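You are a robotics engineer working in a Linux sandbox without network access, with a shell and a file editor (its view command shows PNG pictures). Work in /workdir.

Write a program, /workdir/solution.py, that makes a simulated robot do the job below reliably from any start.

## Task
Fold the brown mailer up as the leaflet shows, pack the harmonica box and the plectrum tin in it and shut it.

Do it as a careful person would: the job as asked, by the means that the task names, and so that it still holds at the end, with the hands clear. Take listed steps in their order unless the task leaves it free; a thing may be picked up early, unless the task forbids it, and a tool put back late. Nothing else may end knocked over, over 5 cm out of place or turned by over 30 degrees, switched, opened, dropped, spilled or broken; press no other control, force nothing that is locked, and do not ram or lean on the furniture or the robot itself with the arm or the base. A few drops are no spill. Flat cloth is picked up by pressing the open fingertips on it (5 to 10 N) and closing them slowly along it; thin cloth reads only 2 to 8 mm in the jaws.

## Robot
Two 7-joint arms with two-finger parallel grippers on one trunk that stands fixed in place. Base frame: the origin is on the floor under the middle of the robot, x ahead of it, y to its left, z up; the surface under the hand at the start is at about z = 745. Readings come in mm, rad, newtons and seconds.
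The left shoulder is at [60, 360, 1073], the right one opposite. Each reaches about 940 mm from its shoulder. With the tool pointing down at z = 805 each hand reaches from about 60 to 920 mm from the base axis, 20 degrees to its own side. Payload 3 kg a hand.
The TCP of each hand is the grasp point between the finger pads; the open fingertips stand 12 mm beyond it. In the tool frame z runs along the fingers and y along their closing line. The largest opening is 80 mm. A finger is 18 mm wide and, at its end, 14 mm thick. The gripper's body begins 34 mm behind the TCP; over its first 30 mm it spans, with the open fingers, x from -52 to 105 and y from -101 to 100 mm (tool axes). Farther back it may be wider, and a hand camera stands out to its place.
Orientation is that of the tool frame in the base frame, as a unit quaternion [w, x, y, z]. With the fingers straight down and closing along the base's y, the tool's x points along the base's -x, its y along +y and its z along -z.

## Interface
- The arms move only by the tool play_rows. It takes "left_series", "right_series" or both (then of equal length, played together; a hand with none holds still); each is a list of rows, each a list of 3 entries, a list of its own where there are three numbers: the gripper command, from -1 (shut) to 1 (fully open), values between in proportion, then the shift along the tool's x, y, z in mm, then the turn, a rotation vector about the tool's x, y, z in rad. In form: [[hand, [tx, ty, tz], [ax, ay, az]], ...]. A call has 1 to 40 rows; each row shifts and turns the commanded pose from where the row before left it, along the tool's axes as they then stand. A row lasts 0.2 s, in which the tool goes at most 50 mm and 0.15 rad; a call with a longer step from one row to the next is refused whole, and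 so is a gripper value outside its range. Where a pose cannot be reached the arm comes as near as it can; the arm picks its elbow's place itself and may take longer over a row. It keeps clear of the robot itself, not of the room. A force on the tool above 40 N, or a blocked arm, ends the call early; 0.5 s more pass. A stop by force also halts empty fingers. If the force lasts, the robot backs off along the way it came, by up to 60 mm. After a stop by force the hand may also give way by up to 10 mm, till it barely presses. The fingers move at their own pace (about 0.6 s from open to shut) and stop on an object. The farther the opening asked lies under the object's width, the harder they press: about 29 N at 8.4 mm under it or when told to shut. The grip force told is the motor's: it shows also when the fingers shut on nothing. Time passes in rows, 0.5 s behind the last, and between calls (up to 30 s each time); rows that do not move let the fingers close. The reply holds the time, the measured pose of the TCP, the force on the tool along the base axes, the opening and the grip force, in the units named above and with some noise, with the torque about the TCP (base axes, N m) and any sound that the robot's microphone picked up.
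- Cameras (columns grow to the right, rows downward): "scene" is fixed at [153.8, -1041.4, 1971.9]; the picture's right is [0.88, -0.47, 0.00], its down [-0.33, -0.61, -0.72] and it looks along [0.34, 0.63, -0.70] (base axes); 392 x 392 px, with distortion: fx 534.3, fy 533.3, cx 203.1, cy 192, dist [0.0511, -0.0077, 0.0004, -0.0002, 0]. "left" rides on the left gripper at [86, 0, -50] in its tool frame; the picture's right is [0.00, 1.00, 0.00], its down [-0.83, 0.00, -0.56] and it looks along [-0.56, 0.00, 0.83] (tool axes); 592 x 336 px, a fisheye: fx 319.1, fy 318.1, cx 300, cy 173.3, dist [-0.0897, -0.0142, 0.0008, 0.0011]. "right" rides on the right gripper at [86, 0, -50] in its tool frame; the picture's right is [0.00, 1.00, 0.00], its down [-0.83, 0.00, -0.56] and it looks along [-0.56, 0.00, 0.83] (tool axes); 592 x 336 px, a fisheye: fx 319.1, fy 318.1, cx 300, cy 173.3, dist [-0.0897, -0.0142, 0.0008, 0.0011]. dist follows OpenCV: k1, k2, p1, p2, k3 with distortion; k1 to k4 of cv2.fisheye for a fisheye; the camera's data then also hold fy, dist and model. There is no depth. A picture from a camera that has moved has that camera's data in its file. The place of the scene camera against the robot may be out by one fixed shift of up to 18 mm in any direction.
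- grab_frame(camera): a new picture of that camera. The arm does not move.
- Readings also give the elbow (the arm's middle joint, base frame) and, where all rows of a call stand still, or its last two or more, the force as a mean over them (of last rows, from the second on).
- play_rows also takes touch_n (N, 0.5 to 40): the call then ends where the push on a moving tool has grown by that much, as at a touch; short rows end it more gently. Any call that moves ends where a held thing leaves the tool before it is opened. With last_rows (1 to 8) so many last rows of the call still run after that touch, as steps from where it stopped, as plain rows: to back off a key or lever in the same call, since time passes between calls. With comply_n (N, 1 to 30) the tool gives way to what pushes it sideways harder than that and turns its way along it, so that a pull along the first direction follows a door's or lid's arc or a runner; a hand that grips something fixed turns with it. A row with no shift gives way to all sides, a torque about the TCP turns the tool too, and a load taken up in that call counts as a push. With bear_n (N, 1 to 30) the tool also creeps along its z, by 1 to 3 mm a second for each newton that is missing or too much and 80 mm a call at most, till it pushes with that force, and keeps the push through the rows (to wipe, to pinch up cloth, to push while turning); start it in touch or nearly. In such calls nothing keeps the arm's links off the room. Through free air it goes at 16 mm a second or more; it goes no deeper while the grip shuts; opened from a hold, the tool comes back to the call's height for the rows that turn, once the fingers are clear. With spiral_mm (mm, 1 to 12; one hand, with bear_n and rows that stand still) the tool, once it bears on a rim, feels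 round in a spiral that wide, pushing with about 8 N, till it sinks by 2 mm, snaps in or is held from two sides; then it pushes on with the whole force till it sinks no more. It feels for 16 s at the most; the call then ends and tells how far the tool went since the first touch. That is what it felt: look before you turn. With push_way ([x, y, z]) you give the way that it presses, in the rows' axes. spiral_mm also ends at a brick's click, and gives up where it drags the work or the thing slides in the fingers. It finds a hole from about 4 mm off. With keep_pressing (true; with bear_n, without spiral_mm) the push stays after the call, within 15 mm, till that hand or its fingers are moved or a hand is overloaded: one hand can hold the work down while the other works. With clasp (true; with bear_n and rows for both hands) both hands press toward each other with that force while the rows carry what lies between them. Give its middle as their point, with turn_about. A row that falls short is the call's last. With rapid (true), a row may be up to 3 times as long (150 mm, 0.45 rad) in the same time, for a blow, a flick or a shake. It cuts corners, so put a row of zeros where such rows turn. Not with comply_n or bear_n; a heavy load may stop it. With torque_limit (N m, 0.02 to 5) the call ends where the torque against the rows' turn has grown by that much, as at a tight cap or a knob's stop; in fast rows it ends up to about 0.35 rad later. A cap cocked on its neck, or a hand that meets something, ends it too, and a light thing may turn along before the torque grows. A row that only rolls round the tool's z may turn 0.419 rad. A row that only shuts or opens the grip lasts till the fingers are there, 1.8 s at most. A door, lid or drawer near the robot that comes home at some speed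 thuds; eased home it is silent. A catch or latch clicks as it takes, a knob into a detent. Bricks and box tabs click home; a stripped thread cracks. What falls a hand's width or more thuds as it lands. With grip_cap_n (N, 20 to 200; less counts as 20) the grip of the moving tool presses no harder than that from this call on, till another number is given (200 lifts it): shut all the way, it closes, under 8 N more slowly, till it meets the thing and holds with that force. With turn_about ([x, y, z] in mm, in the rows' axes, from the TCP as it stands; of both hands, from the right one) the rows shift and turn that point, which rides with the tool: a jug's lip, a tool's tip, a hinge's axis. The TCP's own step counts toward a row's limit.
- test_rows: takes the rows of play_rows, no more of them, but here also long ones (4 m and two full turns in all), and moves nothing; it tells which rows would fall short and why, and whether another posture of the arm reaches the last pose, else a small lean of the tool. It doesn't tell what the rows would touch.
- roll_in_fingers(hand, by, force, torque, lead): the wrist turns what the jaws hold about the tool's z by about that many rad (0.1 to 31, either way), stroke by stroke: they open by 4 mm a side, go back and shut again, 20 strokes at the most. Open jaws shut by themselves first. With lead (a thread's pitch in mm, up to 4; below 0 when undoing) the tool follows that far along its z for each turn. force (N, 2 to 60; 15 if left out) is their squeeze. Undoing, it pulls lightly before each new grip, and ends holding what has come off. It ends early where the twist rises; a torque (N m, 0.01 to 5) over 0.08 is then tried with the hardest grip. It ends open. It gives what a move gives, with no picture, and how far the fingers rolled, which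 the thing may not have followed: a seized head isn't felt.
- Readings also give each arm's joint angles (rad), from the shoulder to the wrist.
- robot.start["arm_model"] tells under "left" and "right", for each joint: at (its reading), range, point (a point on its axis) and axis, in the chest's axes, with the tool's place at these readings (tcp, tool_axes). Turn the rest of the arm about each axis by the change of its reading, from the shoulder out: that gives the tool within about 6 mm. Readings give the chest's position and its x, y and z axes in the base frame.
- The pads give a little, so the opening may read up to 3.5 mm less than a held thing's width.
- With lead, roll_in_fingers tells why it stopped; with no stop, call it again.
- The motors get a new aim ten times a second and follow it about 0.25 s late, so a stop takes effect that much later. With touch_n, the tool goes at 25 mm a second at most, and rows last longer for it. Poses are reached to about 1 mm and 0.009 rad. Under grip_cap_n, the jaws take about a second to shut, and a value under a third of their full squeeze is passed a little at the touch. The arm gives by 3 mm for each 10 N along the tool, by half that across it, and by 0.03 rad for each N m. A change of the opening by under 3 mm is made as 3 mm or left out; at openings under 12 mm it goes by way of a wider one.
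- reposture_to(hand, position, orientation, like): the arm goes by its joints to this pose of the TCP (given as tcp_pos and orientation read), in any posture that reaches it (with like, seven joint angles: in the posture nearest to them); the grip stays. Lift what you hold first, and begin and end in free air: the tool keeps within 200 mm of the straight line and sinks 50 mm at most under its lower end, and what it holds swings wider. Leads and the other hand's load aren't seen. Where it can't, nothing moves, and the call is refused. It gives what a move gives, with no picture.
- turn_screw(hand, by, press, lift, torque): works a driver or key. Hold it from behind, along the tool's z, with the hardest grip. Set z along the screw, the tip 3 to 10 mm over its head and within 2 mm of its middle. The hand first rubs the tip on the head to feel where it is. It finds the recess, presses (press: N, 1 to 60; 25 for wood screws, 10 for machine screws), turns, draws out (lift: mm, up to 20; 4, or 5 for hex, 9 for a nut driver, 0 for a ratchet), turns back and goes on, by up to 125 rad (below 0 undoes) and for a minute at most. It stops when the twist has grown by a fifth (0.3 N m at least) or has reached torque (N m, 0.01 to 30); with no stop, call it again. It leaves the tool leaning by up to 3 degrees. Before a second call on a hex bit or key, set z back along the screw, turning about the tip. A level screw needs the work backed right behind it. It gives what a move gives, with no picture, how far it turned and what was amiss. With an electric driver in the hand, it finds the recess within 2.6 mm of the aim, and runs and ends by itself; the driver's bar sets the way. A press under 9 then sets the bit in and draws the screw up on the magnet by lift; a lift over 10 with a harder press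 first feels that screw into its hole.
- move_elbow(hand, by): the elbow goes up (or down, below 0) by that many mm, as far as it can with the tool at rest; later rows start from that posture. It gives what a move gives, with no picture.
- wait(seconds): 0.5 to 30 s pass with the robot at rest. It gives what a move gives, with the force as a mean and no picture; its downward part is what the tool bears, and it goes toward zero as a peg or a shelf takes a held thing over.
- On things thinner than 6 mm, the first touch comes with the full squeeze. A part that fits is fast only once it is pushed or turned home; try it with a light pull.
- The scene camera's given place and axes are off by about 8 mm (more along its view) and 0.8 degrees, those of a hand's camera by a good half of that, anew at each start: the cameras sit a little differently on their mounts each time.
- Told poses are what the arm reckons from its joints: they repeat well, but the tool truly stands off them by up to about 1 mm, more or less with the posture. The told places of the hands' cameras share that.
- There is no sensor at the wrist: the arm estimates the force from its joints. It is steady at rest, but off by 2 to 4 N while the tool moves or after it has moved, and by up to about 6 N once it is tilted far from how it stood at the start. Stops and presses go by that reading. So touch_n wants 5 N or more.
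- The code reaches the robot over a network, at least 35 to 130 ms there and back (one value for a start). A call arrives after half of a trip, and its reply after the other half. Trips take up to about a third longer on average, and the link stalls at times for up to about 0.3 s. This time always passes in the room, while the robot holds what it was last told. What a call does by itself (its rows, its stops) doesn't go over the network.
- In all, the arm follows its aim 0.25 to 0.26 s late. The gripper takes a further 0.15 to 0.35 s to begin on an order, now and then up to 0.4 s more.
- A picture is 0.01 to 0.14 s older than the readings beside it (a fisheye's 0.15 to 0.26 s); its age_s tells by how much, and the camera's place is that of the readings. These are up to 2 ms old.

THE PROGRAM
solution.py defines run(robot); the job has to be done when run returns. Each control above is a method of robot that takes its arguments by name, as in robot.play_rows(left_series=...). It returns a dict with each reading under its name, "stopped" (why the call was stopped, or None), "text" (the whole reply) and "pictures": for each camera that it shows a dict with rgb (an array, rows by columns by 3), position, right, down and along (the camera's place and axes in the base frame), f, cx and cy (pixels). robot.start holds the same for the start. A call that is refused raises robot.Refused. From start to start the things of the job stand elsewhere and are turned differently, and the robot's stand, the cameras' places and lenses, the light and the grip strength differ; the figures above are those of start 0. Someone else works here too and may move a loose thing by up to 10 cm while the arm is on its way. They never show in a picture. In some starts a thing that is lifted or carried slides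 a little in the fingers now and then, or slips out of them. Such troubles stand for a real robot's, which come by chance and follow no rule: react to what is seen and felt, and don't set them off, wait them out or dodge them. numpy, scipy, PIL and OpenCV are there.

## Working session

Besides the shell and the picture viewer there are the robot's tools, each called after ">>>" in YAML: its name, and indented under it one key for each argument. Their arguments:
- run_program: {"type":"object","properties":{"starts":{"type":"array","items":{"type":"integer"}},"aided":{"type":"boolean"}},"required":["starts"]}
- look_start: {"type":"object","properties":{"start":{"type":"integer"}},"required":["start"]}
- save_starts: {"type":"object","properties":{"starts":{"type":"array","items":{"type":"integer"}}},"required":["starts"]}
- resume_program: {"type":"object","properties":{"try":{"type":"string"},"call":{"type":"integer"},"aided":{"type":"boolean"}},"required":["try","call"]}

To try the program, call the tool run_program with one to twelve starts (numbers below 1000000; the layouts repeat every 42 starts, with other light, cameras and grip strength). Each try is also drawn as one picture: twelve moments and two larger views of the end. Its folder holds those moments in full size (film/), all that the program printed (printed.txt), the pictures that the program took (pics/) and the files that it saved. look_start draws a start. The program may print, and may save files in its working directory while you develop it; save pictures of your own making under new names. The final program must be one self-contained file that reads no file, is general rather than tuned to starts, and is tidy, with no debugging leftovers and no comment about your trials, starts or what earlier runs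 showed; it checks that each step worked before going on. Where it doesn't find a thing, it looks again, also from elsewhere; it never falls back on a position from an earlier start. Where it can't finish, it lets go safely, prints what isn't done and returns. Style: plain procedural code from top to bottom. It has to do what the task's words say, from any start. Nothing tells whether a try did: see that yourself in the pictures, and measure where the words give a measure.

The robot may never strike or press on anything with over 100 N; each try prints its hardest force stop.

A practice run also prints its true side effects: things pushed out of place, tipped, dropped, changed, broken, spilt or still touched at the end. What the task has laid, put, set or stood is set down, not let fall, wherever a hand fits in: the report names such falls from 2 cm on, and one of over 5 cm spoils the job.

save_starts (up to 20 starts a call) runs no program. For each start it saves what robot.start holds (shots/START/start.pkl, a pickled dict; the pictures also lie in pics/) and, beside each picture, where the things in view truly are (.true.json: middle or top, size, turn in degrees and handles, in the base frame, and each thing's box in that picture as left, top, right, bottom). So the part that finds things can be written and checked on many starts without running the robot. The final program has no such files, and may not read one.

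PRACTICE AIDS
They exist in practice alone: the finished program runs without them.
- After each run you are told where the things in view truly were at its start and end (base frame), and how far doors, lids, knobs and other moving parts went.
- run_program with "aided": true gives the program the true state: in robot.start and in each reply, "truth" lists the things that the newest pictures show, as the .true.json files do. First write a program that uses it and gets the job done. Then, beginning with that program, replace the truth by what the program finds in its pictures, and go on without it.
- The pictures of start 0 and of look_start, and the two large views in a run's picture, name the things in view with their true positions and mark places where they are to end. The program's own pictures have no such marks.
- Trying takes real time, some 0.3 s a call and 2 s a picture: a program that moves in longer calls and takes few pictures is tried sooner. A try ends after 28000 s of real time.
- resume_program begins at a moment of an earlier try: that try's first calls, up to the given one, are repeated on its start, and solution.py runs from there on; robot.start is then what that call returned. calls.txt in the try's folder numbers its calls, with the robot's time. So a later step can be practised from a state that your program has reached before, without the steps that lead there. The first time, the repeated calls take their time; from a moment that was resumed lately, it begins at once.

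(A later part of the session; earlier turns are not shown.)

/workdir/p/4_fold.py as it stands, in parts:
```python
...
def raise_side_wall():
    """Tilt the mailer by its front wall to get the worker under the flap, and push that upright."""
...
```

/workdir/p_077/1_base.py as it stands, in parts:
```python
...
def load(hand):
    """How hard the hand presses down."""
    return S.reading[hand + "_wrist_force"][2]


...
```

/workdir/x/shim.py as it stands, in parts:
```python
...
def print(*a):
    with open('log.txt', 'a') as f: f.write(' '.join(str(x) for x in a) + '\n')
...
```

>>> resume_program:
  try: "071_start476"
  call: 131
  aided: true

```text
start 476: the program ran to its end; ended at 516 s after 89 calls; force stops 2, the hardest at 45 N; side effects: band mailer front is still touched; band mailer left front ear is still touched; band mailer left back ear is still touched; picture: runs/082_start476/film.png
truly, at the start (base frame, mm): brown mailer middle [531.0, 37.0, 746.0], turned 16.0 degrees; harmonica box middle [697.0, 264.0, 756.0], turned -143.0 degrees; brown mailer inside top [529.0, 41.0, 748.0], turned 16.0 degrees; plectrum tin middle [675.0, -249.0, 754.0], turned 20.0 degrees; brown mailer lid middle [481.0, 204.0, 746.0], turned to -0.0 degrees (shut 90.0, open 0.0); brown mailer right lid wing middle [578.0, 233.0, 746.0], turned to 0.0 degrees (shut 90.0, open 0.0); brown mailer tuck flap middle [458.0, 284.0, 746.0], turned to -0.0 degrees (shut 90.0, open 0.0); brown mailer back wall middle [506.0, 121.0, 746.0], turned to -0.0 degrees (shut 90.0, open 0.0); brown mailer right back ear middle [612.0, 151.0, 746.0], turned to 0.0 degrees (shut 90.0, open 0.0); brown mailer left lid wing middle [385.0, 176.0, 746.0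], turned to 0.0 degrees (shut 90.0, open 0.0); brown mailer left front ear middle [449.0, -77.0, 746.0], turned to -0.0 degrees (shut 90.0, open 0.0); brown mailer left back ear middle [401.0, 89.0, 746.0], turned to 0.0 degrees (shut 90.0, open 0.0); brown mailer right outer wall middle [646.0, 71.0, 746.0], turned to -0.0 degrees (shut 90.0, open 0.0); brown mailer front wall middle [555.0, -47.0, 746.0], turned to 0.0 degrees (shut 90.0, open 0.0); brown mailer right wall top middle [679.0, 80.0, 746.0], turned to 0.0 degrees (shut 90.0, open 0.0); reel nut middle [440.0, -405.0, 752.0], turned -90.0 degrees
truly, at the end (base frame, mm): brown mailer middle [482.0, -3.0, 747.0], turned -90.0 degrees; harmonica box middle [684.0, 314.0, 756.0], turned 90.0 degrees; brown mailer inside top [486.0, -3.0, 748.0], turned -90.0 degrees; plectrum tin middle [648.0, -286.0, 754.0], turned 90.0 degrees; brown mailer left back ear middle [513.0, 86.0, 776.0], turned to 80.9 degrees (shut 90.0, open 0.0); brown mailer left front ear middle [450.0, 87.0, 776.0], turned to 76.6 degrees (shut 90.0, open 0.0); brown mailer front wall middle [426.0, -4.0, 778.0], turned to 90.6 degrees (shut 90.0, open 0.0); brown mailer right inner wall middle [483.0, -85.0, 779.0], turned to 91.1 degrees (shut 90.0, open 0.0); brown mailer right outer wall middle [483.0, -92.0, 778.0], turned to 89.6 degrees (shut 90.0, open 0.0); brown mailer right wall top middle [483.0, -89.0, 810.0], turned to 88.2 degrees (shut 90.0, open 0.0); brown mailer left outer wall middle [482.0, 117.0, 747.0], turned to 1.8 degrees (shut 90.0, open 0.0); brown mailer left lid wing middle [535.0, 97.0, 865.0], turned to 0.1 degrees (shut 90.0, open 0.0); brown mailer back wall middle [538.0, -3.0, 778.0], turned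 to 91.2 degrees (shut 90.0, open 0.0); brown mailer left wall top middle [482.0, 151.0, 750.0], turned to 20.2 degrees (shut 90.0, open 0.0); brown mailer lid middle [536.0, -3.0, 864.0], turned to 0.7 degrees (shut 90.0, open 0.0); brown mailer left inner wall middle [482.0, 183.0, 762.0], turned to -1.0 degrees (shut 90.0, open 0.0)
truly, parts that move: brown mailer lid turns from 90 (shut) to 0 (open) degrees: -0 at the start, -0.1 to 3.1 on the way, 0.7 at the end; brown mailer right lid wing turns from 90 (shut) to 0 (open) degrees: 0 at the start, 0 to 0 on the way, 0 at the end; brown mailer tuck flap turns from 90 (shut) to 0 (open) degrees: -0 at the start, -0 to 1.3 on the way, 1.2 at the end; brown mailer back wall turns from 90 (shut) to 0 (open) degrees: -0 at the start, -0 to 91.6 on the way, 91.2 at the end; brown mailer right back ear turns from 90 (shut) to 0 (open) degrees: 0 at the start, 0 to 90.4 on the way, 89.5 at the end; brown mailer left lid wing turns from 90 (shut) to 0 (open) degrees: 0 at the start, 0 to 0.1 on the way, 0.1 at the end; brown mailer left front ear turns from 90 (shut) to 0 (open) degrees: -0 at the start, -0 to 79.6 on the way, 76.6 at the end; brown mailer left back ear turns from 90 (shut) to 0 (open) degrees: 0 at the start, 0 to 88 on the way, 80.9 at the end
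```

```bash
cd /workdir && cut -c1-170 $(ls -d runs/* | tail -1)/log.txt
```

```text
#### step 3 fold_side_walls from call 131
135 328s hold_leaning_front |l w2.8 |r F-1,-4,16 e0,1,5 > F=81 B=52 lfe=77 lbe=88 rfe=78 rbe=88
140 344s straighten_walls |l F-1,0,9 w2.8 > F=92 B=91
      seen ok 0.00 0.6,-0.1,0.1 B 92/91; lfe 85/77
   ~~ turn 146 left 0.056
   ~~ turn 147 left 0.056
148 360s   share 1.00 table 0.00 |l e-1,0,6 w2.8 > B=65 lfe=70 lbe=78 M-11,-1,1 y-1 t1
Trouble with the right side wall: the tilted mailer has slipped in the jaws
   ~~ turn 149 left 0.056
151 367s   . |l e-1,2,8 > F=72 B=62 lbe=86 M-5,13,2 y0 t1
152 370s   . > F=64 M-4,11,1 y1 t0
153 372s   . |l w2.8 > F=81 M-3,2,0 y0 t0
   !! call 154 ['right hand : row 1']
154 374s     raise_elbow righ |l w2.8 M-3,1,1 y0 t0
158 390s   straighten_walls |l w2.8 > F=92 B=91
159 393s   . |l w2.8
      seen ok 0.00 0.5,0.6,-0.3 B 92/91; lfe 85/70
164 401s   share 0.00 table 0.26 |l F-4,-1,10 e-1,0,3 w3.6 > F=88 lo=14 M-5,2,23 y0 t14
166 406s raise_side_wall |l F-2,3,7 w2.8 > F=92 lo=1 rfe=89 ro=85 rt=8 ri=6
171 416s roll_inner_wall |l F0,2,7 e1,1,3 w2.8 > lbe=84 ro=89 rt=74 ri=95
   173 flat         z 25.8 Fz 1 w 34.4 gf 0 o 88 t 81 i 71 tab 51.1,10.9 B 90
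   177 (17, 7, 0)   z 23.1 Fz 15 w 9.4 gf 15 o 90 t 74 i 106 tab 81.9,2.6 B 90
   !! call 178 ['heard: click, click']
   178 (12.5, 7, 9) z 21.1 Fz 21 w 11.2 gf 22 o 90 t 82 i 99 tab 81.9,1.7 B 90
   179 (12.5, 7, 0) z 20.9 Fz 21 w 9.6 gf 16 o 90 t 82 i 99 tab 82.0,1.7 B 90
   182 flat         z 25.7 Fz 0 w 21.6 gf 0 o 90 t 88 i 91 tab 80.7,1.1 B 90
184 447s latch_inner_wall |l F-1,2,6 w2.8 > rt=88 ri=91
      seen ok 0.00 1.8,-0.7,-0.9 lfe 85/72
189 457s   leave_card-
190 461s let_go_of_front-
      seen ok 0.01 1.4,-1.1,0.4 lfe 85/72
      seen ok 0.00 0.4,-0.9,0.7 lfe 85/72
198 476s hold_upright_front- |r w2.8
204 485s   share 1.00 table 0.00 |r w2.8 M16,0,1 y0 t0
Trouble with the left side wall: the tilted mailer has slipped in the jaws
207 492s   . |r e0,0,4 M6,0,0 y0 t0
208 494s   . |r e0,0,4 w2.8 M6,0,1 y0 t0
209 497s   . |r e0,0,4 w2.8 M6,0,1 y0 t0
      seen ok 0.00 -0.6,-0.8,0.4 B 91/90; lfe 85/72
214 503s   share 0.00 table 0.14 |r F0,-4,8 w2.8 M4,1,20 y0 t13
216 508s raise_side_wall- |r F-3,0,9 e0,1,3 w2.8 > lfe=73 lt=20 M1,3,1 y0 t0
   !! call 218 ['stopped in row 13 (left hand): the force on the tool passed its limit at 43 N ']
   !! call 220 ['stopped in row 9 (left hand): the force on the tool passed its limit at 45 N ']
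220 516s FAILED a move was cut short: stopped in row 13 (left hand): the force on the tool passed its limit at 43 N (the readings are from after the stop); the commanded 
move:234 < move:1719 < move:1843 < roll_inner_wall:1392 < fold_side_wall:1438 < fold_side_walls:1674 < run:1856
```

```bash
cd /workdir; python3 - <<'EOF'
import pickle,numpy as np,glob,re
for d in sorted(glob.glob('runs/06[3-9]_*')+glob.glob('runs/07[01]_*')):
    try: L=open(d+'/log.txt').read().split('\n'); rec=pickle.load(open(d+'/rec.pkl','rb'))
    except Exception: continue
    o=[]
    for l in L:
        m=re.match(r'(\d+) \d+s +raise_side_wall(-?)',l)
        if m:
            c=int(m[1]); h='left' if m[2] else 'right'
            a=[e for e in rec if e['call']<=c-4][-1]['T']; b=[e for e in rec if e['call']<=c][-1]['T']
            o.append('%s fe%.0f be%.0f -> o%.0f t%.0f i%.0f'%(h[0],a[h+' front ear']['now'],a[h+' back ear']['now'],b[h+' outer wall']['now'],b[h+' wall top']['now'],b[h+' inner wall']['now']))
    if o: print(d[5:],' | '.join(o))
EOF
```

```text
063_start423 r fe79 be87 -> o86 t8 i6 | l fe79 be87 -> o86 t6 i6
063_start442 r fe77 be87 -> o86 t6 i5
063_start444 r fe77 be88 -> o84 t10 i6 | l fe79 be89 -> o87 t6 i5
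063_start445 r fe79 be87 -> o84 t10 i6 | l fe80 be89 -> o85 t6 i5
063_start447 r fe78 be88 -> o85 t6 i6 | l fe79 be88 -> o86 t6 i5
063_start449 r fe77 be88 -> o84 t9 i5 | l fe78 be91 -> o85 t6 i6
063_start450 r fe79 be88 -> o86 t6 i6 | l fe79 be89 -> o85 t6 i5
063_start451 r fe77 be88 -> o85 t6 i5 | l fe73 be89 -> o66 t42 i11
063_start452 r fe78 be88 -> o84 t9 i6 | l fe79 be89 -> o86 t6 i5
063_start453 r fe78 be87 -> o85 t8 i5 | l fe79 be89 -> o86 t6 i6
063_start454 r fe78 be89 -> o86 t8 i5 | l fe79 be88 -> o86 t6 i5
063_start461 r fe78 be86 -> o86 t7 i6 | l fe79 be87 -> o85 t6 i6
066_start423 r fe79 be87 -> o84 t12 i6 | l fe79 be88 -> o86 t6 i6
066_start431 r fe78 be87 -> o85 t11 i6 | l fe80 be88 -> o85 t7 i6
066_start434 r fe77 be88 -> o85 t6 i6 | l fe78 be89 -> o86 t6 i5
066_start439 r fe78 be88 -> o86 t8 i6 | l fe79 be92 -> o86 t6 i6
066_start440 r fe77 be89 -> o86 t7 i6 | l fe79 be89 -> o85 t6 i6
066_start442 r fe78 be90 -> o86 t6 i6 | l fe78 be91 -> o85 t6 i5
066_start448 r fe77 be88 -> o86 t9 i6 | l fe78 be89 -> o85 t6 i6
066_start455 r fe81 be88 -> o87 t6 i6 | l fe79 be88 -> o84 t6 i6
066_start456 r fe78 be87 -> o87 t6 i5 | l fe78 be89 -> o85 t7 i6
066_start457 r fe78 be88 -> o84 t10 i6 | l fe79 be88 -> o86 t6 i5
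066_start458 r fe78 be86 -> o86 t7 i6 | l fe79 be88 -> o85 t6 i6
066_start460 r fe79 be87 -> o86 t8 i6 | l fe79 be91 -> o86 t7 i6
068_start462 r fe77 be88 -> o86 t7 i6 | l fe78 be92 -> o86 t6 i6
068_start463 r fe77 be88 -> o86 t7 i5 | l fe78 be89 -> o85 t6 i6
068_start464 r fe77 be87 -> o85 t8 i5 | l fe79 be88 -> o86 t6 i6
068_start466 r fe78 be89 -> o86 t6 i6 | l fe80 be88 -> o86 t6 i6
068_start467 r fe78 be88 -> o86 t6 i5 | l fe79 be86 -> o85 t6 i6
068_start468 r fe77 be88 -> o86 t7 i6 | l fe79 be88 -> o86 t6 i5
068_start469 r fe78 be88 -> o86 t6 i5 | l fe79 be88 -> o85 t6 i6
068_start470 r fe77 be89 -> o86 t6 i5 | l fe79 be89 -> o86 t6 i6
068_start471 r fe78 be92 -> o85 t6 i6 | l fe80 be89 -> o85 t6 i6
068_start472 r fe78 be89 -> o86 t6 i6 | l fe79 be89 -> o86 t6 i6
068_start474 r fe78 be87 -> o86 t6 i5 | l fe78 be88 -> o86 t6 i6
068_start475 r fe78 be88 -> o86 t7 i6 | l fe77 be88 -> o84 t6 i6
071_start476 r fe78 be88 -> o86 t6 i6 | l fe80 be88 -> o86 t6 i6
071_start477 r fe78 be87 -> o86 t6 i5 | l fe78 be88 -> o85 t6 i6
071_start478 r fe78 be87 -> o86 t6 i6 | l fe80 be89 -> o85 t6 i6
071_start479 r fe80 be87 -> o85 t9 i6 | l fe79 be88 -> o86 t6 i5
071_start480 r fe78 be88 -> o85 t9 i6 | l fe80 be88 -> o86 t6 i6
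071_start483 r fe77 be88 -> o85 t6 i5 | l fe80 be89 -> o87 t6 i5
071_start485 r fe78 be89 -> o86 t7 i5 | l fe79 be88 -> o86 t6 i5
071_start488 r fe77 be88 -> o84 t6 i6 | l fe79 be88 -> o86 t6 i5
071_start490 r fe79 be88 -> o85 t8 i6 | l fe80 be89 -> o86 t6 i6
071_start501 r fe78 be88 -> o86 t6 i5 | l fe80 be88 -> o86 t6 i6
071_start507 r fe78 be88 -> o85 t8 i6 | l fe77 be88 -> o85 t6 i6
071_start515 r fe79 be87 -> o86 t6 i6 | l fe79 be89 -> o86 t6 i5
```

```bash
cd /workdir && ls && cat x/e.py && wc -l p/*.py && diff p_077/4_fold.py p/4_fold.py
```

```text
__pycache__
an
dev.py
dry.py
final_072.py
final_077.py
gd.py
geo.py
go
hp.py
kin.py
layouts.pkl
leaflets.pkl
lg
mk
oris.pkl
p
p_058
p_061
p_063
p_066
p_070
p_077
p_bak_051
pics
post.py
post2.py
rc
runs
shots
solution.py
srch.py
srch2.py
srch3.py
start0
sweep.py
t1.py
tables.pkl
v
vt.py
x
N = {1: 0, -1: 0}
_move0 = move
def move(work=None, hold=None, *a, **k):
    out = _move0(work, hold, *a, **k)
    if isinstance(work, list) and isinstance(hold, dict) and any(f.name == 'raise_side_wall' for f in traceback.extract_stack()[-6:]):
        N[S.side] += 1
        if N[S.side] == 1:
            _move0(hold=by(holder(), jaw=7), rest=4); _move0(hold=by(holder(), jaw=0), rest=5)
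    return out
def flap_lies_low():
    spots = [placed(S.mailer, [(S.side * x, y) for y in range(-30, 31, 5)]) for x in range(120, 191, 5)]
    v = shoot(worker()); share = plan_view([v], "mailer", 2, np.array(spots)).mean()
    print(d_status('share %.2f table %.2f' % (share, plan_view([v], "table", 2, np.array(spots)).mean())))
    return share > 0.4
  327 p/1_base.py
  334 p/2_sight.py
  361 p/3_layout.py
  511 p/4_fold.py
  180 p/5_pack.py
 1713 total
309a310,327
> def flap_lies_low():
>     """Whether the worker, from under the side wall's flap, sees card where it should see the table."""
>     spots = [placed(S.mailer, [(S.side * x, y) for y in range(-30, 31, 5)]) for x in range(120, 191, 5)]
>     return plan_view([shoot(worker())], "mailer", 2, np.array(spots)).mean() > 0.4
> 
> 
> def grip_anew():
>     """Ease the holder's jaws and take the front wall as deep as before."""
>     loose_walls = angle_of(holder() + " outer") < 45
>     move(hold=by(holder(), jaw=10), rest=4)
>     if loose_walls:
>         move(hold=front_hold(82, 10, speed=15), rest=1)
>     require(close_on_front(), "the front wall is not in the holder's jaws")
>     if loose_walls:
>         straighten_walls()
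>     look({"back": (55, 95)})
> 
> 
312,320c330,346
<     stand_by(worker(), ELBOW_OUT)
<     level = by(holder(), speed=40)
<     pivot = S.origin + S.axes @ [-88 * S.side, 0, 0]
<     tilt = S.axes @ ry(-15 * S.side) @ S.axes.T
<     tilted = dict(level, tcp=pivot + tilt @ (level["tcp"] - pivot), axes=tilt @ level["axes"])
<     move([under_wall(25, 190), under_wall(19, 145)], tilted, rest=1)
<     move(under_wall(19, speed=60))
<     move(hold=level, rest=1)
<     move([under_wall(angle) for angle in (30, 45, 60, 75)] + [under_wall(90, 105)], speed=100, rest=1)
---
>     for _ in range(4):
>         stand_by(worker(), ELBOW_OUT)
>         level = by(holder(), speed=40)
>         pivot = S.origin + S.axes @ [-88 * S.side, 0, 0]
>         tilt = S.axes @ ry(-15 * S.side) @ S.axes.T
>         tilted = dict(level, tcp=pivot + tilt @ (level["tcp"] - pivot), axes=tilt @ level["axes"])
>         move([under_wall(25, 190), under_wall(19, 145)], tilted, rest=1)
>         move(under_wall(19, speed=60))
>         if not flap_lies_low():
>             move(hold=level, rest=1)
>             move([under_wall(angle) for angle in (30, 45, 60, 75)] + [under_wall(90, 105)], speed=100, rest=1)
>             return
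>         print("Trouble with the %s: the tilted mailer has slipped in the jaws" % near("side wall"))
>         move([under_wall(19, 145, 60), under_wall(25, 190), at((260, 0, 180), DOWN)])
>         move(hold=level, rest=1)
>         grip_anew()
>     raise RuntimeError("the worker does not get under the %s" % near("side wall"))
```

```bash
cd /workdir && cat p/4_fold.py
```

```text
# ---------------------------------------------------------------- watching and holding the mailer

def near(panel):
    """The name of a panel on the worker's side."""
    return worker() + " " + panel


def angle_of(panel):
    return S.mailer.get(panel, 0)


def lid_angle():
    """How far the lid leans forward from upright."""
    return angle_of("back") + angle_of("lid") - 90


def look(changed=None):
    """Look at the mailer with the worker, and with the holder if it is free, and take up its frame."""
    views = []
    for place, azimuth in (((190, -30, 250), -30), ((150, -90, 330), -65), ((230, 60, 320), 0)):
        if S.holding:
            move(at(place, aim(azimuth), jaw=80), rest=2)
            settle(worker())
            views.append(shoot(worker()))
        else:
            views += shoot_both(place, aim(azimuth))
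        if track(views, changed or {}):
            set_frame(S.mailer["x"], S.mailer["y"], S.mailer["yaw"])
            return
    raise RuntimeError("the mailer does not look as it should")


def still_there():
    """Whether the worker, from where it last looked, sees that nobody has moved the mailer since."""
    track([shoot(worker())], {})
    return np.linalg.norm(local(S.mailer["x"], S.mailer["y"])) < 8


def astray():
    return np.linalg.norm(local(S.place["x"], S.place["y"])) > 50 or abs(wrap(S.yaw - S.place["yaw"])) > 10


def slide_back():
    """Slide the mailer back to the work place, if it is astray. One hand grips it, the other keeps pace."""
    if astray():
        turn, origin = rz(S.place["yaw"] - S.yaw), S.origin
        S.mailer.update(S.place)
        set_frame(**S.place)
        move(*[dict(by(hand), tcp=S.origin + turn @ (S.aimed[hand]["tcp"] - origin), axes=turn @ S.aimed[hand]["axes"])
               for hand in (worker(), holder())], speed=50, rest=1)


def back_off():
    """After a move was cut short, take the worker, and a holder that has no hold, up and away."""
    for hand, outward in ((worker(), 1), (holder(), -1))[:1 if S.holding else 2]:
        S.aimed[hand] = measured(hand)
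        for point in (by(hand, jaw=max(S.jaw[hand], 30)), by(hand, (15 * outward, 0, 40), speed=40),
                      by(hand, (60 * outward, 0, 110), speed=100)):
            move_hand(hand, point, rest=2, may_stop=True)


def fold(step, panel, expected, least, also=()):
    """Do a step until a look shows that it has folded a panel by the least angle."""
    for _ in range(3):
        try:
            step()
        except RuntimeError as trouble:
            print("Trouble with the %s: %s" % (panel, trouble))
            back_off()
        S.mailer[panel] = expected
        look({panel: sorted((0, expected + np.copysign(25, expected))), **dict(also)})
        if abs(angle_of(panel)) >= least:
            return
    raise RuntimeError("the %s does not stay folded" % panel)


def hold_flap():
    """Press the holder's side of the blank on the table."""
    axes = aim(180, 15)
    stand_by(holder())
    move(hold=[at((-200, 0, 110), axes, jaw=70), at((-195, 0, 40), axes), at((-195, 0, 10), axes, speed=120)], rest=2)
    require(bear_down(15), "the holding hand does not bear on the blank")
    S.holding = True


def lift_off_flap():
    move([by(worker(), (0, 0, 12), speed=40), by(worker(), (0, 0, 90), speed=120), at((280, 0, 150), DOWN)])


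# ---------------------------------------------------------------- front and back wall

def peg(angle, x=54, lift=0, speed=None):
    """Waypoint with a finger under the tuck flap's side, where it holds lid and back wall at an angle."""
    c, s = cos_sin(angle)
    below = np.interp(angle, [15, 90, 120, 170], [9, 10, 10, 2])
    axes = aim(-90, 0, np.interp(angle, [115, 165], [-62, -15]))
    return at((x, 56.5 + 203 * c + below * s, 1.5 + 203 * s - below * c + lift), axes, (0, -40, 12), 80, speed)


def start_back_wall():
    """Tip the blank over the table's edge to get a finger under the lid, and crease the back wall."""
    lay_out()
    x = 30 if S.mailer["y"] > 40 else -30
    move([at((220, 200, 160), DOWN), peg(14, 110, 30), peg(14, 100)],
         [at((x, -100, 70), DOWN, jaw=10), at((x, -108, 8), DOWN), at((x, -108, -9), DOWN, speed=30)], rest=1)
    move(peg(14, speed=60))
    axes = aim(-90, -5)
    move(hold=[at((x, -108, 8), DOWN, speed=40), at((x, -100, 35), DOWN),
               at((-15, -15, 35), axes, jaw=80), at((-15, -15, 10), axes, speed=120)], rest=2)
    require(bear_down(15), "the holding hand does not bear on the blank")
    move([peg(angle, speed=120) for angle in (30, 45, 60, 75)]
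         + [peg(50), peg(30), peg(18), peg(18, 100), peg(18, 150, 40)])
    shove_back([by(holder(), (0, 0, 13), speed=50)])


def shove_back(approach):
    """Set the holder's fingers in the back wall's crease and shove the blank on to the work place."""
    way, axes = S.place["x"] - S.mailer["x"], aim(-90, -3)
    move(hold=approach + [at((0, 36, 9), axes, speed=120)], rest=1)
    move(hold=at((0, 38, 3.4), axes, speed=15))
    for _ in range(3):
        if move(hold=at((0, 50 + way, 3.4), axes, speed=60), may_stop=True):
            break
    move(hold=[at((0, 46 + way, 3.4), axes, speed=40), at((0, 40 + way, 20), axes, speed=60),
               at((-60, 10 + way, 110), DOWN)])
    x, y = placed(S.mailer, (0, way))
    S.mailer.update(x=x, y=y)
    set_frame(x, y, S.yaw)


def finish_shove():
    """Fingers can slip over the crease; shove again as long as the blank is seen to lie too near the robot."""
    for _ in range(3):
        if S.mailer["x"] > S.place["x"] - 20:
            return
        shove_back([at((-60, 10, 130), DOWN, jaw=80), at((0, 34, 40), DOWN), at((0, 36, 12), DOWN, speed=40)])
        look({"tip": (0, 30), "back": (10, 30)})


def on_front(angle, x, jaw, reach=50, lift=0, lean=0, facing=None, speed=None):
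    """Waypoint with the jaws astride the front wall at an angle, `reach` from its crease."""
    c, s = cos_sin(angle)
    axes = rx(90 - (facing or angle)) @ aim(0 if x > 0 else 180, lean)
    return at((x, -56.5 - reach * c, 1.5 + reach * s + lift), axes, TCP, jaw, speed)


def rock_into_jaws():
    """Rock the blank onto its lid, which lifts the flat front wall into the worker's jaws."""
    c, s = cos_sin(angle_of("back"))
    edge, axes = np.array([40, 56.5 - 163 * c, 1.5 + 163 * s]), rx(32) @ aim(0)
    move([at((220, -40, 190), aim(-30)), at((130, -100, 170), aim(0, 0, 20)),
          at(edge - 70 * axes[:, 2], axes, TCP, 60)],
         [at((-40, 100, 70), DOWN, jaw=80), at((-40, 98, 45 * s / c + 14), DOWN), at((-40, 102, 4.5), DOWN, speed=40)])
    move(at(edge, axes, TCP, speed=80))
    move(by(worker(), jaw=18), rest=3)
    move(hold=[at((-40, 102, 70), DOWN, speed=120), at((-220, 40, 140), DOWN)])


def fold_front_wall():
    """Take the front wall, whether it is flat or half raised, and bend it past upright."""
    if S.holding:
        S.holding = False
        move(hold=[by(holder(), (0, 0, 12), speed=40), by(holder(), (0, 0, 90), speed=120)])
    stand_by(holder())
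    stand_by(worker(), ELBOW_IN)
    if angle_of("front") < 22:
        rock_into_jaws()
    else:
        astride = on_front(angle_of("front"), 40, 36, 48, 6, facing=64, speed=80)
        move([at((200, -60, 170), aim(-30), jaw=36),
              dict(astride, tcp=astride["tcp"] - 70 * astride["axes"][:, 2], speed=None), astride])
    move(by(worker(), jaw=0), rest=4)
    require(1.5 < opening(worker()) < 17, "the front wall is not in the jaws")
    move([on_front(62, 40, 0, lift=6), on_front(75, 40, 0, lift=3), on_front(90, 40, 0, lift=3)], speed=80, rest=1)
    if opening(worker()) > 4.5:                         # the wall lies aslant in the jaws; eased, it lets them shut
        move([on_front(angle, 40, 0, lift=3) for angle in (75, 60)], speed=100, rest=3)
        move([on_front(angle, 40, 0, lift=3) for angle in (75, 90)], speed=100)
    move([on_front(angle, 40, 0, lift=3) for angle in (105, 115, 125)], speed=100, rest=1)
    move([on_front(angle, 40, 0, lift=2) for angle in (105, 85, 64)], speed=150)
    slide_back()
    hold_flap()
    leave_card((0, -18, 38))
    move([on_front(64, 40, 40, 110), at((200, -60, 170), aim(-30))])


def fold_back_wall():
    """Swing the lid far over, so that the back wall stays nearly upright."""
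    start = max(angle_of("back") - 7, 13)               # any lower, the hand would meet the table
    stand_by(worker())
    move([at((260, 100, 200), DOWN), peg(start, 120, 30), peg(start, 100), peg(start, speed=60)])
    move([peg(angle) for angle in (35, 50, 65, 80, 95, 110, 125, 140) if angle > start], speed=150, rest=2)
    move([peg(angle) for angle in (125, 110, 95, 80, 65, 60)] + [peg(60, 170)])


# ---------------------------------------------------------------- ears

HAND_CORNERS = np.array([(x, side * y, z) for side in (-1, 1) for x, y, z in (
    (9, 53, 12), (-9, 53, 12), (22, 100, -34), (-22, 100, -34), (29, 100, -48), (-29, 100, -48), (105, 22, -40))])

# An ear's angle, how far from its wall's crease the finger meets it, and the hand's azimuth, pitch and roll.
BACK_EAR_PATH = ((0, 24, 0, 30, -17), (15, 22, -15, 30, -20), (30, 20, -30, 28, -27), (45, 17, -45, 22, -30),
                 (60, 15, -60, 20, -31), (75, 15, -68, 16, -34), (90, 15, -76, 10, -38), (105, 15, -85, 4, -41),
                 (120, 15, -94, 0, -43), (135, 14, -105, 0, -43), (155, 14, -115, 0, -43), (176, 15, -122, 0, -43))
FRONT_EAR_PATH = ((0, 24, -135, 0, -32), (15, 22, -135, -4, -30), (30, 20, -130, -8, -30), (45, 17, -120, -14, -30),
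                  (60, 15, -110, -12, -30), (75, 15, -105, -10, -30), (90, 15, -105, -10, -30),
                  (105, 15, -105, -10, -30), (120, 15, -105, -10, -25), (135, 14, -105, -10, -20),
                  (150, 14, -105, -10, -18))


def touching(place, normal, axes, finger, gap):
    """Where the TCP is when the tip of one wide open finger lies against a panel, whose normal points away from it."""
    corners = np.array([(x, finger * y, 12) for x in (-8.8, 8.8) for y in (40, 40 + FINGER)]) @ axes.T
    ahead = corners @ normal
    contact = np.average(corners, 0, np.exp((ahead - ahead.max()) / 2))
    return place - contact + normal * (contact @ normal - ahead.max() - 1.5 - gap)


def on_ear(end, wall, entry, out=38, gap=0, speed=None):
    """Waypoint with a finger on the outer face of the back (end=1) or front (end=-1) wall's ear."""
    ear, height, *orientation = entry
    c, s = cos_sin(wall + 8 * cos_sin(ear)[0])
    up, inward = np.array([0, end * c, s]), np.array([0, -end * s, c])
    c, s = cos_sin(ear)
    along, normal, axes = [c, 0, 0] + s * inward, c * inward - [s, 0, 0], aim(*orientation)
    tcp = touching([85, end * 56.5, 1.5] + height * up + out * along, normal, axes, -1, gap)
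    lowest = (HAND_CORNERS @ axes.T + tcp)[:, 2].min()
    return at(tcp + up * max(0, 10 - lowest) / up[2], axes, TCP, 80, speed)


def sweep_ear(end, wall, path, approach):
    """Push an ear round until it nearly lies on its wall; it springs back to about a right angle."""
    stand_by(worker(), ELBOW_IN)
    move([approach, on_ear(end, wall, path[0], 105, 10), on_ear(end, wall, path[0], 70, 10),
          on_ear(end, wall, path[0], gap=10, speed=80)])
    move([on_ear(end, wall, entry) for entry in path], speed=90, rest=1)
    move([on_ear(end, wall, entry, gap=2) for entry in path[-2:3:-1]]
         + [on_ear(end, wall, path[4], gap=12), at((220, end * 20, 130), aim(-90, 0, -20))], speed=120)


def fold_back_ear():
    sweep_ear(1, 67, BACK_EAR_PATH, at((300, 80, 150), aim(-45, 15)))


def fold_front_ear():
    sweep_ear(-1, np.clip(angle_of("front"), 50, 68), FRONT_EAR_PATH, at((250, -45, 110), aim(-120, 0, -25)))


# ---------------------------------------------------------------- side walls

def front_hold(angle, jaw=0, reach=30, lift=0.5, **options):
    return on_front(angle, -66.5, jaw, reach, lift, lean=12, **options)


def close_on_front():
    """Shut the holder's jaws. Returns whether the front wall is between them."""
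    move(hold=by(holder(), jaw=0), rest=4)
    S.holding = 1.5 < opening(holder()) < 6
    return S.holding


def hold_leaning_front():
    """Take the front wall so deep that the holder's body also comes down on the ears beside it."""
    stand_by(holder(), ELBOW_OUT)
    move(hold=[at((-160, -30, 170), aim(-135, 10)), front_hold(72, 70, 50, 70, facing=82),
               front_hold(72, 70, 50, -2, facing=82, speed=80), front_hold(82, 24, 50, speed=60),
               front_hold(82, 10, 38, speed=60)], rest=1)
    move(hold=front_hold(82, 10, speed=10), rest=1)
    require(close_on_front(), "the front wall is not in the holder's jaws")


def hold_upright_front(x, lean):
    """Look at the box and have it held afresh by its front wall."""
    above = (90, x, 36, 38, 125, lean)
    for _ in range(4):
        look()
        stand_by(holder(), ELBOW_OUT)
        move(hold=[at((-160, -40, 180), aim(-135, 10)), on_front(*above)], rest=2)
        if still_there():
            down = [on_front(90, x, 36, 38, 70, lean), on_front(90, x, 36, 38, 0.5, lean, speed=80)]
            if move(hold=down, rest=1, may_stop=True) and close_on_front():
                return slide_back()
            move(hold=by(holder(), jaw=36), rest=4)
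        move(hold=[on_front(*above, speed=100), at((-160, -40, 180), aim(-135, 10))])
    raise RuntimeError("the front wall is not in the holder's jaws")


def let_go_of_front():
    """Take the holder off the front wall and make it the worker."""
    S.side, S.holding = -S.side, False
    leave_card((8, 0, 66))
    move([by(worker(), (8, 0, 60)), at((160, -40, 180), aim(-45, 10)), at((260, 0, 170), DOWN)])


def straighten_walls():
    """Raise the back wall by the lid and turn the front wall upright, so that the holder keeps the back ear down."""
    stand_by(worker())
    move([at((260, 100, 200), DOWN), peg(45, 150), peg(45)] + [peg(angle, speed=120) for angle in (60, 80, 92)], rest=1)
    move(hold=[front_hold(92, speed=30), front_hold(92, facing=94.5, speed=15)], rest=1)
    move([peg(80), peg(60), peg(60, 170), at((260, 0, 180), DOWN)])


def under_wall(angle, reach=116, speed=None):
    """Waypoint with the shut fingers under the side wall's flap, which stands at an angle."""
    c, s = cos_sin(angle)
    below = 1.5 + 14 * max(0, cos_sin(60 - angle)[1])
    return at((88 + reach * c + below * s, -4, 1.5 + reach * s - below * c),
              aim(-90, 9, -30), (0, FINGER, 12), 0, speed)


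def flap_lies_low():
    """Whether the worker, from under the side wall's flap, sees card where it should see the table."""
    spots = [placed(S.mailer, [(S.side * x, y) for y in range(-30, 31, 5)]) for x in range(120, 191, 5)]
    return plan_view([shoot(worker())], "mailer", 2, np.array(spots)).mean() > 0.4


def grip_anew():
    """Ease the holder's jaws and take the front wall as deep as before."""
    loose_walls = angle_of(holder() + " outer") < 45
    move(hold=by(holder(), jaw=10), rest=4)
    if loose_walls:
        move(hold=front_hold(82, 10, speed=15), rest=1)
    require(close_on_front(), "the front wall is not in the holder's jaws")
    if loose_walls:
        straighten_walls()
    look({"back": (55, 95)})


def raise_side_wall():
    """Tilt the mailer by its front wall to get the worker under the flap, and push that upright."""
    for _ in range(4):
        stand_by(worker(), ELBOW_OUT)
        level = by(holder(), speed=40)
        pivot = S.origin + S.axes @ [-88 * S.side, 0, 0]
        tilt = S.axes @ ry(-15 * S.side) @ S.axes.T
        tilted = dict(level, tcp=pivot + tilt @ (level["tcp"] - pivot), axes=tilt @ level["axes"])
        move([under_wall(25, 190), under_wall(19, 145)], tilted, rest=1)
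        move(under_wall(19, speed=60))
        if not flap_lies_low():
            move(hold=level, rest=1)
            move([under_wall(angle) for angle in (30, 45, 60, 75)] + [under_wall(90, 105)], speed=100, rest=1)
            return
        print("Trouble with the %s: the tilted mailer has slipped in the jaws" % near("side wall"))
        move([under_wall(19, 145, 60), under_wall(25, 190), at((260, 0, 180), DOWN)])
        move(hold=level, rest=1)
        grip_anew()
    raise RuntimeError("the worker does not get under the %s" % near("side wall"))


def over_wall(angle, reach, lean, jaw=46):
    """Waypoint with the leading finger on the inner wall, which is bent by an angle over the upright outer one."""
    (c, s), (top_c, top_s) = cos_sin(angle), cos_sin(min(0.85 * angle, 90))
    axes, normal = aim(-90, np.interp(angle, [75, 130], [9, 2]), -lean), np.array([c, 0, s])
    edges = np.array([(0, jaw / 2, 12), (0, jaw / 2 + FINGER, 12)])
    clear = edges @ axes.T @ normal
    contact = np.average(edges, 0, np.exp((clear.min() - clear) / 1.5))
    place = [88 - 6.5 * top_s - reach * s, np.interp(angle, [75, 130], [-4, 3]), 65 + 6.5 * top_c + reach * c]
    return at(place + normal * (1.5 + contact @ axes.T @ normal - clear.min()), axes, contact, jaw)


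def astride_wall(x, z, jaw, lean=0, speed=None):
    return at((x, 3, z), aim(-90, 1, lean), jaw=jaw, speed=speed)


def roll_inner_wall():
    """Bend the inner wall over and down into the box, until the jaws have both walls between them.

    Stroked from its root outward, it bends at the outer of the two creases first, which lays the wall's top flat.
    """
    move([over_wall(0, 33, 30, jaw) for jaw in (12, 24, 36, 46)], speed=60)
    move([over_wall(*entry) for entry in ((15, 28, 30), (30, 26, 28), (45, 26, 26), (60, 28, 24), (75, 30, 22),
                                          (90, 33, 20), (105, 37, 16), (120, 41, 10), (135, 46, 4, 42))],
         speed=60, rest=1)
    for z, jaw in ((30, 34), (28, 26), (27, 18)):
        move(astride_wall(91 - jaw / 2, z, jaw), speed=30, rest=2)
    require(opening(worker()) < 25, "the inner wall is jammed")


def press_wall(*stages):
    """Go through heights, openings and leans astride the side wall. Below 22 mm the palm presses on its top."""
    for z, jaw, lean in stages:
        move(astride_wall(84.8 + 0.21 * lean, z, jaw, lean), speed=8 if z < 22 else 40, rest=3, may_stop=True)


def flatten_top(start, end, jaw):
    """Press on the side wall's top with the palm and stroke it inward."""
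    move([astride_wall(start, 26, jaw, speed=40), astride_wall(start, 15, jaw), astride_wall(end, 13, jaw)],
         speed=10, rest=2, may_stop=True)
    move(astride_wall(end + 1, 26, jaw), speed=30, may_stop=True)


def latch_inner_wall():
    """Pinch the walls together and press on their top, until both tabs click into the floor.

    Leaning, the jaws get the tabs past the floor. Pinched, pressed and rocked, the tabs find their slots.
    """
    S.clicks = 0
    for depth in (12.5, 11, 9.5):
        flatten_top(80, 74, 34)
        move([astride_wall(84, 27, 28, 8), astride_wall(86, 26, 32, 15)], speed=60, may_stop=True)
        move(astride_wall(90, 25, 0, 15), speed=15, rest=4, may_stop=True)
        if opening(worker()) > 20:
            continue
        press_wall((23, 7, 0), (17, 7, 0), (depth, 7, 9), (depth, 7, 0), (23, 14.5, 0))
        if S.clicks < 2:
            press_wall((16, 14.5, 0), (16, 0, 0), (11, 0, 0), (23, 14.5, 0))
        if S.clicks >= 2:
            flatten_top(85.5, 82.5, 22)
            break
    press_wall((24, 30, 0))
    move([astride_wall(84.8, 100, 30, speed=100), at((220, 0, 150), DOWN)])
    require(S.clicks >= 2, "the tabs of the %s do not click home" % near("inner wall"))


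def fold_side_wall():
    raise_side_wall()
    roll_inner_wall()
    latch_inner_wall()
    S.mailer.update({near(panel): 90 for panel in ("outer", "top", "inner", "front ear", "back ear")},
                    front=90, back=88)
    look()


# ---------------------------------------------------------------- the lid's flaps

WING_AXES = aim(0, 70)


def behind_wing(angle, out, gap=0):
    """Waypoint with a finger on the outer face of a wing of the upright lid."""
    c, s = cos_sin(angle)
    x, y, _ = touching(np.array([77 + out * c, 55 - out * s, 0]), np.array([-s, -c, 0]), WING_AXES, 1, gap)
    return at((x, y, 106), WING_AXES, TCP, 80)


def astride_lid(y, jaw, x=55, speed=None):
    return at((x, y, 102), WING_AXES, jaw=jaw, speed=speed)


def fold_wing():
    """Push a wing round and pinch it briefly flat on the lid; it springs back to a right angle."""
    reposture(worker(), at((320, -10, 190), DOWN), ELBOW_UP)
    move([at((250, 60, 170), aim(-30, 35)), behind_wing(0, 100, 22), behind_wing(0, 36, 22)])
    move([behind_wing(*entry) for entry in ((0, 36), (20, 38), (40, 40), (60, 40), (80, 40),
                                            (100, 40), (115, 38), (130, 33))], speed=90, rest=1)
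    move([astride_lid(62, 60), astride_lid(57, 40), astride_lid(54, 20)], speed=20, rest=2)
    move(astride_lid(53.5, 0), rest=4)
    move(astride_lid(53.5, 60), rest=3)
    move([astride_lid(60, 80, 110, 80), astride_lid(40, 80, 200)])


def fold_near_wing():
    """Seen against the lid, a wing shows no angle; a look only tells that it no longer sticks out."""
    fold(fold_wing, near("wing"), 92, 25)
    S.mailer[near("wing")] = 92
    let_go_of_front()


def let_go_of_top():
    if S.holding:
        S.holding = False
        move(hold=[by(holder(), (0, 0, 14), speed=40), by(holder(), (-25, 0, 40), speed=80),
                   at((-220, -10, 150), ry(-35) @ aim(-45)), at((-260, -10, 170), DOWN)])


def hold_top(side):
    """Look at the box and have it held afresh by the top of a side wall, the holder lying low beside it.

    The top is narrow, so the fingertips first nudge the wall along: then it is known to stand right before them.
    """
    axes, lower, upper, nudge = aim(0, -70), (-8.8, 0, 12), (8.8, 0, 12), 5
    for _ in range(5):
        let_go_of_top()
        look({"lid": (angle_of("lid") - 20, angle_of("lid") + 20)})
        if astray():
            hold_upright_front(-25, 0)
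            let_go_of_front()
            continue
        S.side = side
        stand_by(holder())
        move(hold=[at((-220, -10, 150), ry(-35) @ aim(-45)), at((-190, -10, 120), axes, lower, 60)], rest=2)
        S.holding = True
        if still_there() and move(hold=[at((-125, 0, 70), axes, upper), at((-98, 0, 58), axes, upper, speed=80),
                                        at((nudge - 89.5, 0, 58), axes, upper, speed=20)], rest=1, may_stop=True):
            set_frame(*(S.origin + S.axes[:, 0] * nudge * side)[:2], S.yaw)
            move(hold=[at((-95, 0, 58), axes, upper, speed=40), at((-101, -10, 77), axes, lower, speed=100),
                       at((-85.5, -10, 76), axes, lower, speed=40), at((-85.5, -10, 73.5), axes, lower, speed=20)],
                 rest=2)
            if bear_down(18):
                return
    raise RuntimeError("the holding hand does not bear on the side wall")


def fold_tuck():
    """Pull the lid far back by its tuck flap, held upright, which creases the flap and leaves the box wide open."""
    def holding(lean, jaw=None, lift=0, speed=None):
        c, s = cos_sin(lean)
        return at((0, np.interp(lean, [-3, 30], [57, 61]) + 109.5 * s, 101 + 109.5 * c + lift), aim(0), TCP, jaw, speed)

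    hold_top(1)
    start = -3 if abs(lid_angle()) < 12 else -lid_angle()
    move([at((200, 40, 290), aim(0, 20)), holding(start, 60, 60), holding(start, speed=100)], rest=1)
    move(by(worker(), jaw=0), rest=4)
    require(1.5 < opening(worker()) < 6, "the tuck flap is not in the jaws")
    require(measured(holder())["tcp"][2] > S.aimed[holder()]["tcp"][2] + 2, "the holding hand has slipped off the box")
    move([holding(lean) for lean in (10, 25, 40, 55, 70, 85, 100, 108) if lean > start], speed=110, rest=1)
    move([holding(lean) for lean in (95, 80, 65, 55)], speed=130, rest=1)
    leave_card((0, 0, 60))
    move(at((170, 60, 250), aim(-15)))
    S.mailer["tuck"] = 54
```

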